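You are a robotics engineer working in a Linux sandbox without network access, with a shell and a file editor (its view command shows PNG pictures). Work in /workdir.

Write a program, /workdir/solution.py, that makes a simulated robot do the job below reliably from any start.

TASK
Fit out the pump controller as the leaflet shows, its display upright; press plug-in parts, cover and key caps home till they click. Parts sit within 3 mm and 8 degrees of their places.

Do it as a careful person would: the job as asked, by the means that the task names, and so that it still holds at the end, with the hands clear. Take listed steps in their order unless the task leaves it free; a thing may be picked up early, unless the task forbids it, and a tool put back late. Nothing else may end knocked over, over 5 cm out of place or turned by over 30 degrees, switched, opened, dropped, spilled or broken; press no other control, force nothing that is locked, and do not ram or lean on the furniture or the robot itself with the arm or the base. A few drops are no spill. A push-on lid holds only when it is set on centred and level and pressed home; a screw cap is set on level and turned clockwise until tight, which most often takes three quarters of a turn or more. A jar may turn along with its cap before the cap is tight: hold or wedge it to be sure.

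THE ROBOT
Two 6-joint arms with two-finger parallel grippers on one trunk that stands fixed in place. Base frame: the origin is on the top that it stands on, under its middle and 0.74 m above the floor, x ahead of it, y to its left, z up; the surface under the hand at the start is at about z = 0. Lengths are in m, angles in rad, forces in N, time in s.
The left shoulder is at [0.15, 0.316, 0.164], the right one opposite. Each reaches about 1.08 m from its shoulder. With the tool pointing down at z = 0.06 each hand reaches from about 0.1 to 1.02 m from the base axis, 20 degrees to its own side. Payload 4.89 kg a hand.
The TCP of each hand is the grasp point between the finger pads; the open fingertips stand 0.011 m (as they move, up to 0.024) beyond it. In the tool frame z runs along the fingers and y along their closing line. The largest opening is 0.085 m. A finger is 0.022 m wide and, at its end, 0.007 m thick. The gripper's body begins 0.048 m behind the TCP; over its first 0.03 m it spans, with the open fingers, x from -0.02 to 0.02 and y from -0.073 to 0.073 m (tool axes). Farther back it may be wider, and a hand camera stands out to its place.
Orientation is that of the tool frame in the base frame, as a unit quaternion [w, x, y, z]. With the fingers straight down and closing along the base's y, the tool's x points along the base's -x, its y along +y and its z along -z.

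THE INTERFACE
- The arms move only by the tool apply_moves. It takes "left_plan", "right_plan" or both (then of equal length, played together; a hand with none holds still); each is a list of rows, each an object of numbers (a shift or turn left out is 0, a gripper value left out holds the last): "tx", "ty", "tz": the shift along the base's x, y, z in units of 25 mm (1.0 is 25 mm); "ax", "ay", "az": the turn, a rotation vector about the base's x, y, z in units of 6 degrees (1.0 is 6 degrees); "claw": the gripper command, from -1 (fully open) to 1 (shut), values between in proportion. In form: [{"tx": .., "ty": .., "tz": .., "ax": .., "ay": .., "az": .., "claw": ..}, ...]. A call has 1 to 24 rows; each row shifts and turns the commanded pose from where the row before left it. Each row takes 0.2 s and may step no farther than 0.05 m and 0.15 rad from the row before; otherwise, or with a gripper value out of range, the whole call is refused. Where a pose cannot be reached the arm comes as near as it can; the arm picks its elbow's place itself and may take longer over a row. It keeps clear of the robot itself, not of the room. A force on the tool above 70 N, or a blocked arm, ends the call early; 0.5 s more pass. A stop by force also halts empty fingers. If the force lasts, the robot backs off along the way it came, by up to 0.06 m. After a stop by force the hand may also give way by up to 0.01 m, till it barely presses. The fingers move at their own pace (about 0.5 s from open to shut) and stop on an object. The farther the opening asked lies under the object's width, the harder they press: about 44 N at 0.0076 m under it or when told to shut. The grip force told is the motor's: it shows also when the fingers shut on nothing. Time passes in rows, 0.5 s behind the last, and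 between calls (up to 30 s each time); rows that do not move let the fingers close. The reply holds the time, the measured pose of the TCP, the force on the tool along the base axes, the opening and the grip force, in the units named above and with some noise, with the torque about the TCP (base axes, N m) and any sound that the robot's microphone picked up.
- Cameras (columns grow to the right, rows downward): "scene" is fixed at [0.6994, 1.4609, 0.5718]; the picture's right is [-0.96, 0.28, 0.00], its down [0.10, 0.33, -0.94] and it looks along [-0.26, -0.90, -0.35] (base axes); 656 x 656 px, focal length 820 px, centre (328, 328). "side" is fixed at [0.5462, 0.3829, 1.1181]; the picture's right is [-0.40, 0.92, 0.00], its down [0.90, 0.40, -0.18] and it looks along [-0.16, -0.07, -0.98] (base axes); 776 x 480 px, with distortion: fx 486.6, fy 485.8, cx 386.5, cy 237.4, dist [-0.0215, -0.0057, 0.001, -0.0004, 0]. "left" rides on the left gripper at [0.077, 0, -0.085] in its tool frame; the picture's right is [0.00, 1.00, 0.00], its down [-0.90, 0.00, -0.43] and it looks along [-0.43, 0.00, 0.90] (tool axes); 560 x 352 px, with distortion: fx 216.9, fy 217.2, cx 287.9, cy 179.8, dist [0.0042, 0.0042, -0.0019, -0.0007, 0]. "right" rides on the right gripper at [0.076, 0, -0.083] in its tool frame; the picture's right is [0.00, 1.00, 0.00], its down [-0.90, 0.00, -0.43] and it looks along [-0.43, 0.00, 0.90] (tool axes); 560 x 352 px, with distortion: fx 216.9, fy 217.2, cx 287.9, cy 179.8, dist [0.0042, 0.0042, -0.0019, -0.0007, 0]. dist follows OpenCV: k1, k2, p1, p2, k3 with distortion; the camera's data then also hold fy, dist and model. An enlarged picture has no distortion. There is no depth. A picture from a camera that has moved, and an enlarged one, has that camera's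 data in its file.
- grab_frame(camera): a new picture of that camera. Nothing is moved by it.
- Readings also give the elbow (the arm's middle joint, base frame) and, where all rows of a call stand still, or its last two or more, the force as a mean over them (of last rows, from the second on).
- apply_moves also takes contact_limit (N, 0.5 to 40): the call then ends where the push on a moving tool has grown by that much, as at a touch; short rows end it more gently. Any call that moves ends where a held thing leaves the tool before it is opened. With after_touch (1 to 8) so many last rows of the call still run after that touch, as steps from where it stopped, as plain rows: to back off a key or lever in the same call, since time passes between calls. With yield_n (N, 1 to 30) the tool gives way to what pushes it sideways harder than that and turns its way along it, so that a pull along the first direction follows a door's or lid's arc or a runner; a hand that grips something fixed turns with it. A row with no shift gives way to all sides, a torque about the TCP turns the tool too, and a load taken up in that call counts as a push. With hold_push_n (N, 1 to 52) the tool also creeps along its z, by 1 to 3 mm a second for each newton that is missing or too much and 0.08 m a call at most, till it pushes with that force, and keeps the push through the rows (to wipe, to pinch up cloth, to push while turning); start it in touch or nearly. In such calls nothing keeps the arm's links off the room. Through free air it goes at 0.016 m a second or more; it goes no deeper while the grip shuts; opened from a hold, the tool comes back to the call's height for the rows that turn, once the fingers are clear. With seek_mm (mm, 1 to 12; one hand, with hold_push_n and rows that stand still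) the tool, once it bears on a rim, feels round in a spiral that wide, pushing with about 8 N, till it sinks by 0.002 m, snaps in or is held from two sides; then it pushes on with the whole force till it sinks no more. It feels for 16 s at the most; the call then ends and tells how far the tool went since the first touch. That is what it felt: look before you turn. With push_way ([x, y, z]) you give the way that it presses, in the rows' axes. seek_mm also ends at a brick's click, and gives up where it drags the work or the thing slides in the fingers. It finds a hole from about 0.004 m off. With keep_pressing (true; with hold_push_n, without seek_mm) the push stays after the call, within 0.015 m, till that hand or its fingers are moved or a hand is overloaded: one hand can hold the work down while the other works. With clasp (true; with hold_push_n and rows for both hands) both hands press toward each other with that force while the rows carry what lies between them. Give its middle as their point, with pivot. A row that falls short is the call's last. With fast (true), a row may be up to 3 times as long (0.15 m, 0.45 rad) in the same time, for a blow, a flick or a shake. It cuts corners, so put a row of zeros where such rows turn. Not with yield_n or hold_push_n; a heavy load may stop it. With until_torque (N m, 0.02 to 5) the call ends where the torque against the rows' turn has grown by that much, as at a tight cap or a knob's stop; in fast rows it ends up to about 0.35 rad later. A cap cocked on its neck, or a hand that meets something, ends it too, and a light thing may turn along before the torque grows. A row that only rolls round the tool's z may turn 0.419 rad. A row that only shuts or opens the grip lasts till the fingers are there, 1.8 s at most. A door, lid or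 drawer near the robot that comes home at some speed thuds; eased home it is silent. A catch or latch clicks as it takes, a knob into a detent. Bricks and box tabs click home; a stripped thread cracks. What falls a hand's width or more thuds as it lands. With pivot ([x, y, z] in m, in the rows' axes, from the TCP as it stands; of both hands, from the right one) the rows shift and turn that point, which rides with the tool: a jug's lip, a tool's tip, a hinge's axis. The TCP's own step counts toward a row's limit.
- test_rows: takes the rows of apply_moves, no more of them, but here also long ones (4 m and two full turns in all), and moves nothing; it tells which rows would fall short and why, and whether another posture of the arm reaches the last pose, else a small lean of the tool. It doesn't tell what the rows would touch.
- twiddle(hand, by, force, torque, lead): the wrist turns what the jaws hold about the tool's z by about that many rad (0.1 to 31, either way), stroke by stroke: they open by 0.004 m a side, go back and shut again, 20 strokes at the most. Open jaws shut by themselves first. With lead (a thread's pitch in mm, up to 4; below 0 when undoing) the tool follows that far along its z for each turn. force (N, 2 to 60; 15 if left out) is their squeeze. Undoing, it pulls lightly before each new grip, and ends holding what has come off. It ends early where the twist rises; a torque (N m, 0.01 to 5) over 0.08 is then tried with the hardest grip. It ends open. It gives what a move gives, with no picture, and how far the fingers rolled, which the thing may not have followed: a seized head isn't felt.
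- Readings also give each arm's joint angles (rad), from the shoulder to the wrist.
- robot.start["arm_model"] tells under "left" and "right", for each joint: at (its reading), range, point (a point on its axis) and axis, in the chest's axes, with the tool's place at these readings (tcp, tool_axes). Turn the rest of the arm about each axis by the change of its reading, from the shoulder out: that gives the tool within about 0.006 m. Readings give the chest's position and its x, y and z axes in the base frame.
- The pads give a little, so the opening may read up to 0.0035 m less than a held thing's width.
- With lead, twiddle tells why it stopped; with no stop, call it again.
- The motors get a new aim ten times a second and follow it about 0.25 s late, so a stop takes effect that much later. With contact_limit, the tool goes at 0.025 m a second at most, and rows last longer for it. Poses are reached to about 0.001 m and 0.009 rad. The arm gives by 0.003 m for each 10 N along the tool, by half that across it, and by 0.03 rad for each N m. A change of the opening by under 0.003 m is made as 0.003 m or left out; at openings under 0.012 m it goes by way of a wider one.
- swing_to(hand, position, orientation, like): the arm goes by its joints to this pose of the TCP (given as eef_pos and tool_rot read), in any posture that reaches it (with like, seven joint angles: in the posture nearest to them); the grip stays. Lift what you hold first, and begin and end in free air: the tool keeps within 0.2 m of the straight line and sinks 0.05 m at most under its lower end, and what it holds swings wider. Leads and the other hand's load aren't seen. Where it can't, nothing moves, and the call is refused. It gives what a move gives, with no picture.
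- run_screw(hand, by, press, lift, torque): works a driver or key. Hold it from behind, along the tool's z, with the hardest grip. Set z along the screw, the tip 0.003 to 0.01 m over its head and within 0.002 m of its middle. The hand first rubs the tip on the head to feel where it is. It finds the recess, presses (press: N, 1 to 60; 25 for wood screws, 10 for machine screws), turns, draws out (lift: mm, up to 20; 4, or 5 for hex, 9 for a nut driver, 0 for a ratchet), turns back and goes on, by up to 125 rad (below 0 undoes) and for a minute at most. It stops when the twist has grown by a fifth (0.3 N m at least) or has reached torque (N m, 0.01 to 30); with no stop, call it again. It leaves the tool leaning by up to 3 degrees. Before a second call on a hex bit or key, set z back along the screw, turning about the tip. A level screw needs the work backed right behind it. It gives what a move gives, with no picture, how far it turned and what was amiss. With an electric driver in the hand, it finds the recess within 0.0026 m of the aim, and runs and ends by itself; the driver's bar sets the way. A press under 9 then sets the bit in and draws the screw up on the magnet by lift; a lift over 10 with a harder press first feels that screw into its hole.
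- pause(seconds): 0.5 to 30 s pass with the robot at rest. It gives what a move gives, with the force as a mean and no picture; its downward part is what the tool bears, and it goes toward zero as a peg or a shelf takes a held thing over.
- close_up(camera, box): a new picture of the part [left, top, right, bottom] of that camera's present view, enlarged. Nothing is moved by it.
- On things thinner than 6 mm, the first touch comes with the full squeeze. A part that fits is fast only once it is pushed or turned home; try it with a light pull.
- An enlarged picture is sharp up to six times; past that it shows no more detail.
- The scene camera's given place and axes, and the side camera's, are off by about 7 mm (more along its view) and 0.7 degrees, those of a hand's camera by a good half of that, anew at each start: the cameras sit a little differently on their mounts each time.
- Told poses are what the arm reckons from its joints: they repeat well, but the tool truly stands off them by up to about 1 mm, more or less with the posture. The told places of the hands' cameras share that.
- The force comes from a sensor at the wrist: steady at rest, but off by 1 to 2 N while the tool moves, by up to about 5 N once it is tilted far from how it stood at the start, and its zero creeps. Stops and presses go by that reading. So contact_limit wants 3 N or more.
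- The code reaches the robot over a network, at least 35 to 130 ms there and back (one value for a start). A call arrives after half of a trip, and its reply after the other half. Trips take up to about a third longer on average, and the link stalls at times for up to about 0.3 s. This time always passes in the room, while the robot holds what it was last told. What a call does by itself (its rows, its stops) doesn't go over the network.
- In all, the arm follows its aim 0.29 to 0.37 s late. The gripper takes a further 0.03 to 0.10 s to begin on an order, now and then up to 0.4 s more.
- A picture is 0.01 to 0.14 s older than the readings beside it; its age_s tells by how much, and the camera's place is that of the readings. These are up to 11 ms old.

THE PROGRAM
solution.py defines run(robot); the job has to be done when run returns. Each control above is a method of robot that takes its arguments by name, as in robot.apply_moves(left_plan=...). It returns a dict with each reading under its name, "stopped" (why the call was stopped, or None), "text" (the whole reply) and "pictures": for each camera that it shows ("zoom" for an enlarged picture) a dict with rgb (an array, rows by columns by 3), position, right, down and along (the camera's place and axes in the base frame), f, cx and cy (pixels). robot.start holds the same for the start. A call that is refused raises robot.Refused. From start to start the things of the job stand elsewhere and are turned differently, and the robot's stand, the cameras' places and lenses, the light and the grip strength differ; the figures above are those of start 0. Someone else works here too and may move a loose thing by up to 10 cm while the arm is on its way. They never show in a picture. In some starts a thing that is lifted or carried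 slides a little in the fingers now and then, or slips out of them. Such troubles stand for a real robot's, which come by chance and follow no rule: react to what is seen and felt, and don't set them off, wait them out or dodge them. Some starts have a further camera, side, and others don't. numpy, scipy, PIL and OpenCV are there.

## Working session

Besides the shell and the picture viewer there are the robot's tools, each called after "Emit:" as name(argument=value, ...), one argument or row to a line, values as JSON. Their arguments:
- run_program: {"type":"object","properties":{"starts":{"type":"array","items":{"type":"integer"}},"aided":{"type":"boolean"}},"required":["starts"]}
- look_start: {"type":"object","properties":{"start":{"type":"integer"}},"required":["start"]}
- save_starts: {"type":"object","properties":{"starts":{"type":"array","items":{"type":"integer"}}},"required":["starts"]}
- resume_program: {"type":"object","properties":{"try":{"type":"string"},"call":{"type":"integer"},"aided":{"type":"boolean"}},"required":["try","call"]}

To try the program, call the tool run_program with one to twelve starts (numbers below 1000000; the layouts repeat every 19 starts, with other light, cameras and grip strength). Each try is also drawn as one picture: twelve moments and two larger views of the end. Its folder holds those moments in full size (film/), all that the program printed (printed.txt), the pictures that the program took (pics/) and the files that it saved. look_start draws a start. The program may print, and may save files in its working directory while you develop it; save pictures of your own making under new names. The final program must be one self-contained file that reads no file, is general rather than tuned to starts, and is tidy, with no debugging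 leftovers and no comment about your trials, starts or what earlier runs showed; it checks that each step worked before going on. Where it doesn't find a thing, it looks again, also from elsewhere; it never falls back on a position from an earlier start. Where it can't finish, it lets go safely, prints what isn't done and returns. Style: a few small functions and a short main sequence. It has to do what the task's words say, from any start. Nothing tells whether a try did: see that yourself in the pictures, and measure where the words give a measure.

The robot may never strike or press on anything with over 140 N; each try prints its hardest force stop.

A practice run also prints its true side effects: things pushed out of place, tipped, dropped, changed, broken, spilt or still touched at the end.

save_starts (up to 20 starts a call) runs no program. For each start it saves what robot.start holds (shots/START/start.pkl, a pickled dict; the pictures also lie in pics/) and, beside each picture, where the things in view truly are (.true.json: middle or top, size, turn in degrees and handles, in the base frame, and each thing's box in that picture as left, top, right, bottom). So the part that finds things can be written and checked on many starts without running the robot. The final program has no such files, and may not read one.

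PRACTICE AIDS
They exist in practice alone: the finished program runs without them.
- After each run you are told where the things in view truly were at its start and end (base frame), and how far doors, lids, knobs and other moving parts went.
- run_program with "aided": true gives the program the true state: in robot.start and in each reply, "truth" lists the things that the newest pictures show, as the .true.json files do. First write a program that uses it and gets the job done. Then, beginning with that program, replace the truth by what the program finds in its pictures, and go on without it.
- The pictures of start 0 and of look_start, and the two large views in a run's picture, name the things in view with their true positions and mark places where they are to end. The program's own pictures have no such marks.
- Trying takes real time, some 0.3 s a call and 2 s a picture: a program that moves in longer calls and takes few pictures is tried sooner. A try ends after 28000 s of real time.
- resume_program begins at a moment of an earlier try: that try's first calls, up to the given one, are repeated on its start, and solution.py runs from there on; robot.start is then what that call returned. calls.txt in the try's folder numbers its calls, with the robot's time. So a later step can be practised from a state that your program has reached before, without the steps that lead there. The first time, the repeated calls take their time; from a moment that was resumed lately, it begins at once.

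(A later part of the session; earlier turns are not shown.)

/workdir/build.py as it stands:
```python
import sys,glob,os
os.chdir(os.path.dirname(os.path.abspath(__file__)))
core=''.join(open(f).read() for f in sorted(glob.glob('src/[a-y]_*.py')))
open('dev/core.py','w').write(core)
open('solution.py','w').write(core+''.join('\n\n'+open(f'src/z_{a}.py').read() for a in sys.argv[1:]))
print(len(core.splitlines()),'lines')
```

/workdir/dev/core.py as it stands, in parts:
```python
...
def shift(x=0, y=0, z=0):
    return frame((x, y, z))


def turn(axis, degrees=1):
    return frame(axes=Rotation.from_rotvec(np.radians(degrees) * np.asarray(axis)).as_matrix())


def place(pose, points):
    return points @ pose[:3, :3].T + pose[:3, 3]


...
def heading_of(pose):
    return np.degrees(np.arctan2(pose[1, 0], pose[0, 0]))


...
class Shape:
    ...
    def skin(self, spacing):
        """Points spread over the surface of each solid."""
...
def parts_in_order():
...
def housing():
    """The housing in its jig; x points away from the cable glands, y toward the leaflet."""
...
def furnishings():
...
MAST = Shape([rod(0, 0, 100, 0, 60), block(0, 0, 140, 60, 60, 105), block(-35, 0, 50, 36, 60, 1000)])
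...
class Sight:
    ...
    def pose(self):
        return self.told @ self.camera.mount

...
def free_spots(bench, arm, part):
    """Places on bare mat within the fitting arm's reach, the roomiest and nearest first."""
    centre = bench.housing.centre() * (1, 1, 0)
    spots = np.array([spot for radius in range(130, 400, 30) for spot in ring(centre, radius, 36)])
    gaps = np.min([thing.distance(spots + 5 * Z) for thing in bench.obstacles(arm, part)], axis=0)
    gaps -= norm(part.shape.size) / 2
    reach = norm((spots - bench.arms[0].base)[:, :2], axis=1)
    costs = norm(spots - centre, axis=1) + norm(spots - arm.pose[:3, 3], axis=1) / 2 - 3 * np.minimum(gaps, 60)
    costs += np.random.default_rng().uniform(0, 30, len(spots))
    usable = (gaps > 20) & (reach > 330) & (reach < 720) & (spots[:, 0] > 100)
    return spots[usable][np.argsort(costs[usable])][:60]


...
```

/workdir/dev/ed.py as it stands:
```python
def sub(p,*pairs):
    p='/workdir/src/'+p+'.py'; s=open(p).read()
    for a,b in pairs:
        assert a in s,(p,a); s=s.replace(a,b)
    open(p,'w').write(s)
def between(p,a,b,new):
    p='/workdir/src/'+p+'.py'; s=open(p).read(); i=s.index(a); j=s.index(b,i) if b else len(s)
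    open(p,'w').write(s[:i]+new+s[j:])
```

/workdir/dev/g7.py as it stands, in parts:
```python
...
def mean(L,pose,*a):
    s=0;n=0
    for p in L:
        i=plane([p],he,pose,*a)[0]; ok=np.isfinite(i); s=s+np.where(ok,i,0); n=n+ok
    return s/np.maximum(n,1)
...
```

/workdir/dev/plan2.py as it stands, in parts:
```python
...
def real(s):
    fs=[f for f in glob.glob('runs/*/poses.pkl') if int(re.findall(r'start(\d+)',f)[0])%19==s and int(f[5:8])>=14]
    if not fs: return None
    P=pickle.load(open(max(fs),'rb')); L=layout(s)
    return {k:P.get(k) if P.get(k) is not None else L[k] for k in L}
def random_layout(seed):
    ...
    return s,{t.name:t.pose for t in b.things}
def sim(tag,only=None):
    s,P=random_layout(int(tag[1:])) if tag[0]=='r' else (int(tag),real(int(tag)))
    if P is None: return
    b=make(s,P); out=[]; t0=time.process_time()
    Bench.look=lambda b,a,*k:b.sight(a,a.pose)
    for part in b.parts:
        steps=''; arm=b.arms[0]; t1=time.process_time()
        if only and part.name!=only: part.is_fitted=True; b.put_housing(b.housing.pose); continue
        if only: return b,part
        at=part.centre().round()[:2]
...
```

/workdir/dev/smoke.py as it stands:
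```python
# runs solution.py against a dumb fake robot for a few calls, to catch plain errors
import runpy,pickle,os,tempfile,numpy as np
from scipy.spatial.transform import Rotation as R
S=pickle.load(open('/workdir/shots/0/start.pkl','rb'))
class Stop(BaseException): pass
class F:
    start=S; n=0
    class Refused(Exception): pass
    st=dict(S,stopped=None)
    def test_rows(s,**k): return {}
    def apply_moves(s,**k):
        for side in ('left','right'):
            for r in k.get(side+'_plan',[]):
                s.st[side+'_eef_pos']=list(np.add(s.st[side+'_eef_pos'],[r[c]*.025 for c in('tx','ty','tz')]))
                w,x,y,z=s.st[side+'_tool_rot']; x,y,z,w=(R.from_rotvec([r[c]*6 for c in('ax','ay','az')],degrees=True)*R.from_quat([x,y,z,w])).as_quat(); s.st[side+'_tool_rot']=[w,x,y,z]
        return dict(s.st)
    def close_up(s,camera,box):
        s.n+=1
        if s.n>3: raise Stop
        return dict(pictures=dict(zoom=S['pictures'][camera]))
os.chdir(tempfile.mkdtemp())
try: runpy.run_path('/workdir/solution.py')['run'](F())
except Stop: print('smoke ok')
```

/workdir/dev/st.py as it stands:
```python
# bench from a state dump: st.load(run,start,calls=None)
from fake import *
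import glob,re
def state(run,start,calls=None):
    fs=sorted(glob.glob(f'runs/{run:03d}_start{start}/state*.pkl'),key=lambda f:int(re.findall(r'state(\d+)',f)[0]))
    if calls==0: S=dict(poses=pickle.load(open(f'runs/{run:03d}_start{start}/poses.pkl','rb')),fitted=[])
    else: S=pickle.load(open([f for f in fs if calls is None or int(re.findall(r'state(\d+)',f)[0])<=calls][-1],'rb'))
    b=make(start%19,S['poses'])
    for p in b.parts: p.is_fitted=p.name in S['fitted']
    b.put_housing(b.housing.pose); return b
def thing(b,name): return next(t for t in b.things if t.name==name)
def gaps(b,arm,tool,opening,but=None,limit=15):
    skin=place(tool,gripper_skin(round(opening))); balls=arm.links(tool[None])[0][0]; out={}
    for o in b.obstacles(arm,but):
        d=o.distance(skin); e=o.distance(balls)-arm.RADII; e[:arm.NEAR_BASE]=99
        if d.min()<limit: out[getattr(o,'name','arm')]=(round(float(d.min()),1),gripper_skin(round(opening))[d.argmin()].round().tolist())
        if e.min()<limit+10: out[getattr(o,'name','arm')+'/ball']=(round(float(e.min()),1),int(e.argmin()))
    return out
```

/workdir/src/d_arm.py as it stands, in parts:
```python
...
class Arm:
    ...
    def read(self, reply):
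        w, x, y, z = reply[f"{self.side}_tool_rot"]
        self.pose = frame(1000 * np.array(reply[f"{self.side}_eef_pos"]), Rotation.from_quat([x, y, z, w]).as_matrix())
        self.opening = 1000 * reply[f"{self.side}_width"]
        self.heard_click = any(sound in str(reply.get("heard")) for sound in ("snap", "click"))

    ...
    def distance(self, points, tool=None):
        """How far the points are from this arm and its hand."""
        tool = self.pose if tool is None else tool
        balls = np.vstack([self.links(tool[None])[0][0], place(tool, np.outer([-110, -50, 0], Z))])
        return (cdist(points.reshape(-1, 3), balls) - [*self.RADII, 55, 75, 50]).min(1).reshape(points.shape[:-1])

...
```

```bash
cd /workdir && python3 - <<'E'
import sys; sys.path.insert(0,'dev')
from ed import *
sub('f_job',('''    """Places on bare mat within the fitting arm's reach, the roomiest and nearest first."""
    centre = bench.housing.centre() * (1, 1, 0)
''','''    """Places on bare mat within the fitting arm's reach; the roomiest, nearest and not beyond the housing first."""
    centre, here = bench.housing.centre() * (1, 1, 0), part.centre() * (1, 1, 0)
'''),('''    costs = norm(spots - centre, axis=1) + norm(spots - arm.pose[:3, 3], axis=1) / 2 - 3 * np.minimum(gaps, 60)
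    costs += np.random.default_rng().uniform(0, 30, len(spots))
''','''    is_beyond = bench.housing.distance(np.linspace(here, spots, 15) + 15 * Z).min(0) < 0
    costs = norm(spots - centre, axis=1) + norm(spots - here, axis=1) / 2 - 3 * np.minimum(gaps, 60) + 150 * is_beyond
    costs += np.random.default_rng().uniform(0, 30, len(spots))
'''))
s=open('dev/plan2.py').read()
s=s.replace("def sim(tag,only=None):\n    s,P=random_layout(int(tag[1:])) if tag[0]=='r' else (int(tag),real(int(tag)))",'''def moved_layout(seed):
    rng=np.random.default_rng(seed)
    while True:
        s=int(rng.integers(19)); P=real(s); H=P['housing']
        G=shift(rng.uniform(330,520),rng.uniform(-330,330))@turn(Z,rng.choice([-45,-90,-135,-60,-120])); P={k:G@inv(H)@v for k,v in P.items()}
        T={t.name:t for t in [housing(),*furnishings(),*parts_in_order()]}; ok=True
        for k,v in P.items():
            pts=place(v,T[k].shape.skin(T[k].shape.size.max()/6)); d=[norm(pts[:,:2]-[60,y],axis=1) for y in (420,-420)]
            if min(d[0].min(),d[1].min())<(250 if k=='leaflet' else 130) or MAST.distance(pts).min()<25 or pts[:,0].min()<20 or (k!='leaflet' and min(d[0].mean(),d[1].mean())>800): ok=False
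        if ok: print('   ',seed,G[:2,3].round(),round(heading_of(G)),end=' '); return s,P
def sim(tag,only=None):
    s,P=random_layout(int(tag[1:])) if tag[0]=='r' else moved_layout(int(tag[1:])) if tag[0]=='m' else (int(tag),real(int(tag)))''')
open('dev/plan2.py','w').write(s)
E
python3 build.py dev && python3 dev/smoke.py; export OMP_NUM_THREADS=1; (nohup python3 dev/plan2.py $(seq -f 'm%g' 1 24) > v/m1.txt 2>&1 &)
```

```text
1532 lines
end 0.0 14 1
smoke ok
```

Emit:
run_program(
  starts=[101,102,105,106,108,110,111,112],
)

```text
start 101: the program ran to its end; ended at 1552 s after 1117 calls; force stops 0; side effects: none; picture: runs/024_start101/film.png
truly, at the start (base frame, m): white capacitor middle [0.198, 0.219, 0.028], turned -46.0 degrees; green terminal plug middle [0.256, 0.384, 0.007], turned 94.0 degrees; orange terminal plug middle [0.324, 0.342, 0.007], turned 23.0 degrees; grey terminal plug middle [0.343, 0.513, 0.007], turned 98.0 degrees; black relay middle [0.541, 0.148, 0.007], turned -170.0 degrees; purple flow module middle [0.55, 0.545, 0.006], turned 88.0 degrees; blue relay middle [0.406, 0.367, 0.007], turned -113.0 degrees; red fuse middle [0.523, 0.335, 0.006], turned -141.0 degrees; yellow fuse middle [0.714, 0.466, 0.006], turned 150.0 degrees; display module middle [0.422, 0.044, 0.017], turned -172.0 degrees; controller cover middle [0.343, -0.045, 0.027], turned -44.0 degrees; red key cap middle [0.122, -0.017, 0.006], turned 70.0 degrees; yellow key cap middle [0.182, 0.317, 0.006], turned 180.0 degrees; white key cap middle [0.278, 0.274, 0.006], turned -35.0 degrees; black key cap middle [0.474, 0.137, 0.006], turned 105.0 degrees; controller leaflet middle [0.714, 0.096, 0.133], turned -135.0 degrees
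truly, at the end (base frame, m): white capacitor middle [0.407, 0.23, 0.048], turned -47.0 degrees; green terminal plug middle [0.479, 0.254, 0.036], turned -135.0 degrees; orange terminal plug middle [0.456, 0.278, 0.036], turned 45.0 degrees; grey terminal plug middle [0.433, 0.3, 0.036], turned 45.0 degrees; black relay middle [0.454, 0.233, 0.038], turned 45.0 degrees; purple flow module middle [0.432, 0.255, 0.035], turned 44.0 degrees; blue relay middle [0.41, 0.277, 0.035], turned 45.0 degrees; red fuse middle [0.435, 0.202, 0.034], turned -135.0 degrees; yellow fuse middle [0.381, 0.259, 0.034], turned -135.0 degrees; display module middle [0.388, 0.176, 0.038], turned -135.0 degrees; controller cover middle [0.407, 0.23, 0.055], turned -135.0 degrees; red key cap middle [0.368, 0.239, 0.057], turned -19.0 degrees; yellow key cap middle [0.356, 0.226, 0.057], turned 151.0 degrees; white key cap middle [0.343, 0.214, 0.057], turned 106.0 degrees; black key cap middle [0.33, 0.201, 0.057], turned 34.0 degrees; controller housing middle [0.413, 0.235, 0.03], turned -135.0 degrees
end 1551.6 1117 164

start 102: the program ran to its end; ended at 1686 s after 1192 calls; force stops 0; side effects: none; picture: runs/024_start102/film.png
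truly, at the start (base frame, m): white capacitor middle [0.399, 0.076, 0.028], turned -162.0 degrees; green terminal plug middle [0.363, 0.429, 0.007], turned -41.0 degrees; orange terminal plug middle [0.702, 0.412, 0.007], turned 47.0 degrees; grey terminal plug middle [0.495, 0.333, 0.007], turned 20.0 degrees; black relay middle [0.552, 0.241, 0.007], turned 8.0 degrees; purple flow module middle [0.396, 0.526, 0.006], turned -147.0 degrees; blue relay middle [0.654, 0.3, 0.007], turned 136.0 degrees; red fuse middle [0.74, 0.443, 0.006], turned -93.0 degrees; yellow fuse middle [0.504, 0.16, 0.006], turned 34.0 degrees; display module middle [0.269, 0.317, 0.017], turned -119.0 degrees; controller cover middle [0.403, -0.105, 0.027], turned 129.0 degrees; red key cap middle [0.181, -0.008, 0.006], turned -58.0 degrees; yellow key cap middle [0.349, 0.052, 0.006], turned 11.0 degrees; white key cap middle [0.257, 0.199, 0.006], turned -80.0 degrees; black key cap middle [0.11, 0.197, 0.006], turned 113.0 degrees; black parts holder middle [0.566, 0.389, 0.007], turned -135.0 degrees
truly, at the end (base frame, m): white capacitor middle [0.407, 0.23, 0.048], turned -155.0 degrees; green terminal plug middle [0.478, 0.256, 0.036], turned 46.0 degrees; orange terminal plug middle [0.454, 0.279, 0.036], turned 46.0 degrees; grey terminal plug middle [0.432, 0.3, 0.036], turned 45.0 degrees; black relay middle [0.454, 0.233, 0.038], turned 46.0 degrees; purple flow module middle [0.431, 0.255, 0.035], turned -134.0 degrees; blue relay middle [0.409, 0.276, 0.035], turned 46.0 degrees; red fuse middle [0.435, 0.203, 0.034], turned -135.0 degrees; yellow fuse middle [0.38, 0.258, 0.034], turned 46.0 degrees; display module middle [0.388, 0.176, 0.038], turned -134.0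 degrees; controller cover middle [0.407, 0.23, 0.055], turned -134.0 degrees; red key cap middle [0.368, 0.238, 0.057], turned -30.0 degrees; yellow key cap middle [0.355, 0.225, 0.057], turned 51.0 degrees; white key cap middle [0.343, 0.212, 0.057], turned 28.0 degrees; black key cap middle [0.33, 0.199, 0.057], turned -115.0 degrees; controller housing middle [0.412, 0.235, 0.03], turned -134.0 degrees
red fuse: it does not lie as expected
black key cap: it has slid in the fingers
end 1685.8 1192 182

start 105: the program ran to its end; ended at 1993 s after 1391 calls; force stops 0; side effects: none; picture: runs/024_start105/film.png
truly, at the start (base frame, m): white capacitor middle [0.277, 0.323, 0.028], turned 60.0 degrees; green terminal plug middle [0.64, 0.281, 0.007], turned 146.0 degrees; orange terminal plug middle [0.427, 0.409, 0.007], turned 109.0 degrees; grey terminal plug middle [0.476, 0.347, 0.007], turned -32.0 degrees; black relay middle [0.703, 0.339, 0.007], turned 75.0 degrees; purple flow module middle [0.483, 0.588, 0.006], turned -102.0 degrees; blue relay middle [0.736, 0.396, 0.007], turned -40.0 degrees; red fuse middle [0.5, 0.166, 0.006], turned 24.0 degrees; yellow fuse middle [0.69, 0.46, 0.006], turned 85.0 degrees; display module middle [0.329, 0.283, 0.017], turned 32.0 degrees; controller cover middle [0.31, -0.082, 0.027], turned -37.0 degrees; red key cap middle [0.324, 0.065, 0.006], turned -80.0 degrees; yellow key cap middle [0.388, 0.371, 0.006], turned -119.0 degrees; white key cap middle [0.121, 0.12, 0.006], turned -14.0 degrees; black key cap middle [0.42, 0.072, 0.006], turned -61.0 degrees; black parts holder middle [0.566, 0.389, 0.007], turned -135.0 degrees
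truly, at the end (base frame, m): white capacitor middle [0.406, 0.23, 0.048], turned 41.0 degrees; green terminal plug middle [0.477, 0.255, 0.036], turned 46.0 degrees; orange terminal plug middle [0.454, 0.278, 0.036], turned 46.0 degrees; grey terminal plug middle [0.432, 0.3, 0.036], turned -134.0 degrees; black relay middle [0.453, 0.233, 0.038], turned 45.0 degrees; purple flow module middle [0.431, 0.255, 0.035], turned 45.0 degrees; blue relay middle [0.409, 0.276, 0.035], turned 45.0 degrees; red fuse middle [0.434, 0.203, 0.034], turned 44.0 degrees; yellow fuse middle [0.38, 0.259, 0.034], turned -134.0 degrees; display module middle [0.386, 0.176, 0.038], turned -135.0 degrees; controller cover middle [0.406, 0.23, 0.055], turned -135.0 degrees; red key cap middle [0.367, 0.239, 0.057], turned -13.0 degrees; yellow key cap middle [0.354, 0.226, 0.057], turned 70.0 degrees; white key cap middle [0.342, 0.213, 0.057], turned 179.0 degrees; black key cap middle [0.329, 0.201, 0.057], turned -83.0 degrees; controller housing middle [0.411, 0.235, 0.03], turned -135.0 degrees
orange plug: stopped in row 6 (left hand): the held thing left the tool; the commanded pose is now the measured one
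blue relay: stopped in row 18 (left hand): the held thing left the tool; the commanded pose is now the measured one
yellow fuse: stopped in row 1 (left hand): the held thing left the tool; the commanded pose is now the measured one
white key cap: stopped in row 2 (left hand): the held thing left the tool; the commanded pose is now the measured one
yellow key cap: stopped in row 20 (left hand): the held thing left the tool; the commanded pose is now the measured one
end 1992.7 1391 219

start 106: the program ran to its end; ended at 336 s after 255 calls; force stops 0; side effects: none; picture: runs/024_start106/film.png
truly, at the start (base frame, m): white capacitor middle [0.242, 0.237, 0.028], turned 112.0 degrees; green terminal plug middle [0.535, 0.553, 0.007], turned 38.0 degrees; orange terminal plug middle [0.377, 0.364, 0.007], turned -122.0 degrees; grey terminal plug middle [0.443, 0.075, 0.007], turned -40.0 degrees; black relay middle [0.714, 0.374, 0.007], turned -76.0 degrees; purple flow module middle [0.58, 0.235, 0.006], turned -107.0 degrees; blue relay middle [0.57, 0.179, 0.007], turned 66.0 degrees; red fuse middle [0.595, 0.546, 0.006], turned 59.0 degrees; yellow fuse middle [0.467, 0.434, 0.006], turned 78.0 degrees; display module middle [0.475, 0.116, 0.017], turned 113.0 degrees; controller cover middle [0.353, -0.08, 0.027], turned 128.0 degrees; red key cap middle [0.125, 0.169, 0.006], turned -101.0 degrees; yellow key cap middle [0.341, 0.072, 0.006], turned -27.0 degrees; white key cap middle [0.151, 0.264, 0.006], turned 24.0 degrees; black key cap middle [0.388, 0.041, 0.006], turned -132.0 degrees; black parts holder middle [0.566, 0.389, 0.007], turned -135.0 degrees
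truly, at the end (base frame, m): white capacitor middle [0.242, 0.237, 0.028], turned 112.0 degrees; green terminal plug middle [0.535, 0.553, 0.007], turned 38.0 degrees; orange terminal plug middle [0.377, 0.364, 0.007], turned -122.0 degrees; grey terminal plug middle [0.53, 0.127, 0.045], turned 60.0 degrees; black relay middle [0.714, 0.374, 0.007], turned -76.0 degrees; purple flow module middle [0.58, 0.235, 0.006], turned -107.0 degrees; blue relay middle [0.57, 0.179, 0.007], turned 66.0 degrees; red fuse middle [0.595, 0.546, 0.006], turned 59.0 degrees; yellow fuse middle [0.467, 0.434, 0.006], turned 78.0 degrees; display module middle [0.516, 0.143, 0.015], turned 135.0 degrees; controller cover middle [0.353, -0.08, 0.027], turned 128.0 degrees; red key cap middle [0.125, 0.169, 0.006], turned -101.0 degrees; yellow key cap middle [0.341, 0.072, 0.006], turned -27.0 degrees; white key cap middle [0.151, 0.264, 0.006], turned 24.0 degrees; black key cap middle [0.388, 0.041, 0.006], turned -132.0 degrees; controller leaflet middle [0.685, 0.093, 0.133], turned -135.0 degrees
grey plug: stopped in row 2 (left hand): the force on the tool changed by as much as was asked; the commanded pose now lies on the row's line, as far along as the tool got
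grey plug: stopped in row 2 (left hand): the force on the tool changed by as much as was asked; the commanded pose now lies on the row's line, as far along as the tool got
grey plug: stopped in row 2 (left hand): the force on the tool changed by as much as was asked; the commanded pose now lies on the row's line, as far along as the tool got
grey plug: stopped in row 2 (left hand): the force on the tool changed by as much as was asked; the commanded pose now lies on the row's line, as far along as the tool got
grey plug: stopped in row 2 (left hand): the force on the tool changed by as much as was asked; the commanded pose now lies on the row's line, as far along as the tool got
grey plug: stopped in row 2 (left hand): the force on the tool changed by as much as was asked; the commanded pose now lies on the row's line, as far along as the tool got
grey plug: stopped in row 2 (left hand): the force on the tool changed by as much as was asked; the commanded pose now lies on the row's line, as far along as the tool got
grey plug: stopped in row 2 (left hand): the force on the tool changed by as much as was asked; the commanded pose now lies on the row's line, as far along as the tool got
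grey plug: stopped in row 2 (left hand): the force on the tool changed by as much as was asked; the commanded pose now lies on the row's line, as far along as the tool got
grey plug: stopped in row 2 (left hand): the force on the tool changed by as much as was asked; the commanded pose now lies on the row's line, as far along as the tool got
Stopped: stopped in row 2 (left hand): the force on the tool changed by as much as was asked; the commanded pose now lies on the row's line, as far along as the tool got. Not done: grey plug, orange plug, green plug, blue relay, flow module, black relay, yellow fuse, red fuse, capacitor, display, cover, black key cap, white key cap, yellow key cap, red key cap.
end 336.0 255 42

start 108: the program ran to its end; ended at 1831 s after 1253 calls; force stops 0; side effects: none; picture: runs/024_start108/film.png
truly, at the start (base frame, m): white capacitor middle [0.071, 0.089, 0.028], turned -172.0 degrees; green terminal plug middle [0.35, 0.438, 0.007], turned -168.0 degrees; orange terminal plug middle [0.654, 0.28, 0.007], turned 77.0 degrees; grey terminal plug middle [0.525, 0.142, 0.007], turned -20.0 degrees; black relay middle [0.29, 0.35, 0.007], turned -52.0 degrees; purple flow module middle [0.403, 0.016, 0.006], turned 136.0 degrees; blue relay middle [0.587, 0.522, 0.007], turned -65.0 degrees; red fuse middle [0.206, 0.336, 0.006], turned 89.0 degrees; yellow fuse middle [0.387, 0.399, 0.006], turned 117.0 degrees; display module middle [0.229, 0.245, 0.017], turned -57.0 degrees; controller cover middle [0.294, -0.087, 0.027], turned 148.0 degrees; red key cap middle [0.176, 0.274, 0.006], turned -43.0 degrees; yellow key cap middle [0.314, 0.296, 0.006], turned -134.0 degrees; white key cap middle [-0.023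, 0.071, 0.006], turned 49.0 degrees; black key cap middle [0.122, -0.127, 0.006], turned -79.0 degrees; controller leaflet middle [0.659, 0.068, 0.133], turned -131.0 degrees
truly, at the end (base frame, m): white capacitor middle [0.371, 0.194, 0.048], turned 92.0 degrees; green terminal plug middle [0.442, 0.219, 0.036], turned -134.0 degrees; orange terminal plug middle [0.419, 0.242, 0.036], turned 46.0 degrees; grey terminal plug middle [0.397, 0.264, 0.036], turned 45.0 degrees; black relay middle [0.418, 0.197, 0.038], turned 46.0 degrees; purple flow module middle [0.396, 0.219, 0.035], turned 45.0 degrees; blue relay middle [0.374, 0.241, 0.035], turned 46.0 degrees; red fuse middle [0.399, 0.166, 0.033], turned -134.0 degrees; yellow fuse middle [0.345, 0.223, 0.034], turned 45.0 degrees; display module middle [0.352, 0.14, 0.038], turned -135.0 degrees; controller cover middle [0.371, 0.194, 0.055], turned -135.0 degrees; red key cap middle [0.332, 0.203, 0.057], turned 8.0 degrees; yellow key cap middle [0.32, 0.19, 0.057], turned 62.0 degrees; white key cap middle [0.307, 0.177, 0.057], turned 50.0 degrees; black key cap middle [0.294, 0.165, 0.057], turned -21.0 degrees; controller housing middle [0.377, 0.199, 0.03], turned -135.0 degrees
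end 1831.4 1253 258

start 110: the program ran to its end; ended at 1690 s after 1145 calls; force stops 0; side effects: none; picture: runs/024_start110/film.png
truly, at the start (base frame, m): white capacitor middle [0.23, 0.23, 0.028], turned 175.0 degrees; green terminal plug middle [0.407, 0.543, 0.007], turned -52.0 degrees; orange terminal plug middle [0.515, 0.315, 0.007], turned 22.0 degrees; grey terminal plug middle [0.618, 0.254, 0.007], turned 53.0 degrees; black relay middle [0.666, 0.508, 0.007], turned -96.0 degrees; purple flow module middle [0.293, 0.342, 0.006], turned 5.0 degrees; blue relay middle [0.722, 0.447, 0.007], turned -149.0 degrees; red fuse middle [0.659, 0.303, 0.006], turned 41.0 degrees; yellow fuse middle [0.232, 0.36, 0.006], turned -69.0 degrees; display module middle [0.516, 0.151, 0.017], turned 85.0 degrees; controller cover middle [0.338, -0.123, 0.027], turned -18.0 degrees; red key cap middle [0.152, 0.171, 0.006], turned -137.0 degrees; yellow key cap middle [0.412, 0.045, 0.006], turned -34.0 degrees; white key cap middle [0.251, 0.294, 0.006], turned -53.0 degrees; black key cap middle [0.182, -0.032, 0.006], turned 140.0 degrees; controller leaflet middle [0.7, 0.106, 0.133], turned -132.0 degrees
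truly, at the end (base frame, m): white capacitor middle [0.407, 0.23, 0.048], turned -178.0 degrees; green terminal plug middle [0.478, 0.255, 0.036], turned 45.0 degrees; orange terminal plug middle [0.455, 0.278, 0.036], turned 44.0 degrees; grey terminal plug middle [0.433, 0.3, 0.036], turned 44.0 degrees; black relay middle [0.453, 0.233, 0.038], turned 44.0 degrees; purple flow module middle [0.432, 0.255, 0.035], turned 44.0 degrees; blue relay middle [0.41, 0.277, 0.035], turned 44.0 degrees; red fuse middle [0.434, 0.203, 0.033], turned 44.0 degrees; yellow fuse middle [0.381, 0.26, 0.034], turned -135.0 degrees; display module middle [0.386, 0.176, 0.038], turned -135.0 degrees; controller cover middle [0.407, 0.23, 0.055], turned -135.0 degrees; red key cap middle [0.368, 0.24, 0.057], turned -65.0 degrees; yellow key cap middle [0.355, 0.227, 0.057], turned -34.0 degrees; white key cap middle [0.342, 0.214, 0.057], turned 31.0 degrees; black key cap middle [0.329, 0.202, 0.057], turned -177.0 degrees; controller housing middle [0.412, 0.235, 0.03], turned -135.0 degrees
green plug: it does not lie as expected
end 1690.3 1145 178

start 111: the program ran to its end; ended at 1973 s after 1424 calls; force stops 0; side effects: none; picture: runs/024_start111/film.png
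truly, at the start (base frame, m): white capacitor middle [0.359, 0.053, 0.028], turned 93.0 degrees; green terminal plug middle [0.583, 0.212, 0.007], turned 146.0 degrees; orange terminal plug middle [0.689, 0.322, 0.007], turned -76.0 degrees; grey terminal plug middle [0.468, 0.097, 0.007], turned 105.0 degrees; black relay middle [0.431, 0.434, 0.007], turned -48.0 degrees; purple flow module middle [0.614, 0.26, 0.006], turned -88.0 degrees; blue relay middle [0.46, 0.155, 0.007], turned 108.0 degrees; red fuse middle [0.354, 0.427, 0.006], turned -137.0 degrees; yellow fuse middle [0.312, 0.305, 0.006], turned 10.0 degrees; display module middle [0.182, 0.163, 0.018], turned -41.0 degrees; controller cover middle [0.265, -0.068, 0.027], turned -155.0 degrees; red key cap middle [0.243, 0.268, 0.006], turned -16.0 degrees; yellow key cap middle [0.514, 0.174, 0.006], turned -115.0 degrees; white key cap middle [0.088, 0.139, 0.006], turned -127.0 degrees; black key cap middle [0.223, 0.222, 0.006], turned -57.0 degrees; black parts holder middle [0.566, 0.389, 0.007], turned -135.0 degrees
truly, at the end (base frame, m): white capacitor middle [0.407, 0.23, 0.048], turned 113.0 degrees; green terminal plug middle [0.478, 0.255, 0.036], turned 45.0 degrees; orange terminal plug middle [0.455, 0.278, 0.036], turned 46.0 degrees; grey terminal plug middle [0.432, 0.3, 0.036], turned -134.0 degrees; black relay middle [0.454, 0.233, 0.038], turned -134.0 degrees; purple flow module middle [0.431, 0.255, 0.035], turned 45.0 degrees; blue relay middle [0.409, 0.277, 0.035], turned 46.0 degrees; red fuse middle [0.435, 0.203, 0.034], turned -134.0 degrees; yellow fuse middle [0.38, 0.259, 0.034], turned 45.0 degrees; display module middle [0.387, 0.176, 0.038], turned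 -134.0 degrees; controller cover middle [0.407, 0.23, 0.055], turned -135.0 degrees; red key cap middle [0.368, 0.239, 0.057], turned -47.0 degrees; yellow key cap middle [0.355, 0.226, 0.057], turned 137.0 degrees; white key cap middle [0.343, 0.213, 0.057], turned -61.0 degrees; black key cap middle [0.33, 0.2, 0.057], turned -55.0 degrees; controller housing middle [0.412, 0.235, 0.03], turned -135.0 degrees
grey plug: stopped in row 14 (left hand): the held thing left the tool; the commanded pose is now the measured one
green plug: stopped in row 12 (left hand): the held thing left the tool; the commanded pose is now the measured one
green plug: it does not lie as expected
black relay: stopped in row 1 (left hand): the held thing left the tool; the commanded pose is now the measured one
end 1973.2 1424 289

start 112: the program ran to its end; ended at 3357 s after 2687 calls; force stops 0; side effects: none; picture: runs/024_start112/film.png
truly, at the start (base frame, m): white capacitor middle [0.229, 0.284, 0.028], turned -139.0 degrees; green terminal plug middle [0.615, 0.532, 0.007], turned -86.0 degrees; orange terminal plug middle [0.612, 0.272, 0.007], turned -73.0 degrees; grey terminal plug middle [0.358, 0.466, 0.007], turned -173.0 degrees; black relay middle [0.397, 0.504, 0.007], turned -70.0 degrees; purple flow module middle [0.556, 0.198, 0.006], turned -6.0 degrees; blue relay middle [0.502, 0.114, 0.007], turned 107.0 degrees; red fuse middle [0.248, 0.235, 0.006], turned -30.0 degrees; yellow fuse middle [0.671, 0.302, 0.006], turned -33.0 degrees; display module middle [0.379, 0.381, 0.017], turned -172.0 degrees; controller cover middle [0.38, -0.055, 0.027], turned 51.0 degrees; red key cap middle [0.23, 0.377, 0.006], turned 27.0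 degrees; yellow key cap middle [0.332, 0.297, 0.006], turned 38.0 degrees; white key cap middle [0.437, 0.112, 0.006], turned -86.0 degrees; black key cap middle [0.079, 0.269, 0.006], turned 19.0 degrees; controller housing middle [0.412, 0.235, 0.03], turned -135.0 degrees
truly, at the end (base frame, m): white capacitor middle [0.405, 0.233, 0.049], turned 175.0 degrees; green terminal plug middle [0.477, 0.256, 0.036], turned -135.0 degrees; orange terminal plug middle [0.454, 0.279, 0.036], turned 46.0 degrees; grey terminal plug middle [0.432, 0.301, 0.036], turned -134.0 degrees; black relay middle [0.453, 0.234, 0.038], turned -134.0 degrees; purple flow module middle [0.431, 0.255, 0.034], turned 46.0 degrees; blue relay middle [0.409, 0.277, 0.035], turned 45.0 degrees; red fuse middle [0.434, 0.203, 0.033], turned -134.0 degrees; yellow fuse middle [0.38, 0.259, 0.033], turned 45.0 degrees; display module middle [0.387, 0.176, 0.038], turned -135.0 degrees; controller cover middle [0.413, 0.151, 0.051], turned -160.0 degrees; red key cap middle [0.23, 0.377, 0.006], turned 27.0 degrees; yellow key cap middle [0.332, 0.297, 0.006], turned 38.0 degrees; white key cap middle [0.228, -0.061, 0.006], turned 10.0 degrees; black key cap middle [0.079, 0.269, 0.006], turned 19.0 degrees
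green plug: stopped in row 14 (left hand): the held thing left the tool; the commanded pose is now the measured one
flow module: the fingers missed it
cover: stopped in row 24 (left hand): the held thing left the tool; the commanded pose is now the measured one
cover: it is nowhere to be seen
cover: it is nowhere to be seen
cover: it is nowhere to be seen
cover: it is nowhere to be seen
cover: it is nowhere to be seen
cover: it is nowhere to be seen
cover: it is nowhere to be seen
cover: it is nowhere to be seen
cover: it is nowhere to be seen
Stopped: the cover could not be fitted. Not done: cover, black key cap, white key cap, yellow key cap, red key cap.
end 3357.3 2687 441
```

```bash
cd /workdir && wc -l src/* && cat v/m1.txt | tail -40
```

```text
  185 src/a_geometry.py
  171 src/b_things.py
  237 src/c_vision.py
  224 src/d_arm.py
  284 src/e_bench.py
  431 src/f_job.py
   26 src/z_data.py
    8 src/z_dbg.py
   89 src/z_dev.py
   14 src/z_drop.py
    8 src/z_only.py
    3 src/z_skip.py
    6 src/z_survey.py
 1686 total
    1 [389. -51.] -120 m1  US L'US US LUS LUS LUS LUS LUS S S S LUS LUS LUS US 59s
    2 [ 340. -149.] -45 m2  U'S US LUS(19s) LUS(20s) LUS(17s) LUS(29s) LUS(19s) US S S S LUS(21s) US LUS(20s) US 188s
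    3 [441. 157.] -135 m3  L'US US LUS LUS US LUS LUS US S S S US LUS US L'US(11s) 65s
    4 [427. 314.] -120 m4  US LUS US US LUS LUS S US S S S US LUS LUS LUS 56s
    5 [484.  10.] -120 m5  LUS US US LUS LUS US US US S S S LUS LUS US US 45s
    6 [518.  88.] -90 m6  LUS US US LUS LUS US US LUS S S S LUS U'S US US 48s
    7 [500. 182.] -60 m7  LUS US LUS LUS LUS LUS US US S S S U'S LUS LUS US 63s
    8 [ 518. -120.] -90 m8  US LUS US US LUS US S US S S S US US LUS LUS 42s
    9 [384.  68.] -120 m9  US US LUS LUS LUS LUS LUS LUS S S S LUS LUS LUS L'US 78s
    10 [ 427. -240.] -45 m10  LUS(21s) LUS(20s) LUS(20s) LUS(19s) LUS(20s) US US US S S S US L'US(20s) LUS(19s) LUS(20s) 195s
    11 [400.   8.] -60 m11  U'S US LUS LUS LUS LUS LUS US S S S LUS LUS US US 52s
    12 [ 510. -205.] -90 m12  LUS US US LUS US US LUS US S S S LUS LUS US LUS 48s
    13 [493. 205.] -120 m13  US US US LUS LUS US US US S S S LUS LUS LUS LUS 52s
    14 [399. 134.] -120 m14  US US US US LUS US LUS US S S S LUS LUS(13s) LUS U'S 54s
    15 [ 485. -103.] -60 m15  US US U'S LUS LUS LUS US US S S S U'S LUS LUS US 47s
    16 [ 448. -316.] -90 m16  L'US LUS LUS US US LUS US LUS S S S LUS US LUS LUS 65s
    17 [446. 156.] -135 m17  US US US LUS LUS US US US S S S US LUS(12s) LUS LUS 54s
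    18 [ 466. -145.] -90 m18  LUS US LUS L'US US v0hv0!no grip black relay@[339.  17.](27s) LUS LUS US S S LUS US U'S LUS 88s
    19 [389. 144.] -45 m19  LUS LUS LUS L'US LUS v0hv0!no grip black relay@[185. 168.](30s) LUS(35s) LUS US S S LUS US U'S US 126s
    20 [ 418. -250.] -90 m20  LUS US LUS L'US US v0hv0!no grip black relay@[290. -88.](27s) LUS US US S S LUS LUS U'S LUS 84s
    21 [445. 138.] -60 m21  LUS LUS LUS LUS US LUS LUS LUS S S S US US LUS LUS 66s
    22 [ 489. -296.] -120 m22  US LUS US U'S US LUS LUS L'US S S S LUS LUS US US 49s
    23 [ 452. -245.] -60 m23  LUS LUS LUS LUS LUS LUS LUS US S S S US L'US(10s) US US 63s
    24 [407.  49.] -90 m24  L'US US US LUS LUS LUS LUS US S S S US U'S US L'US 54s
```

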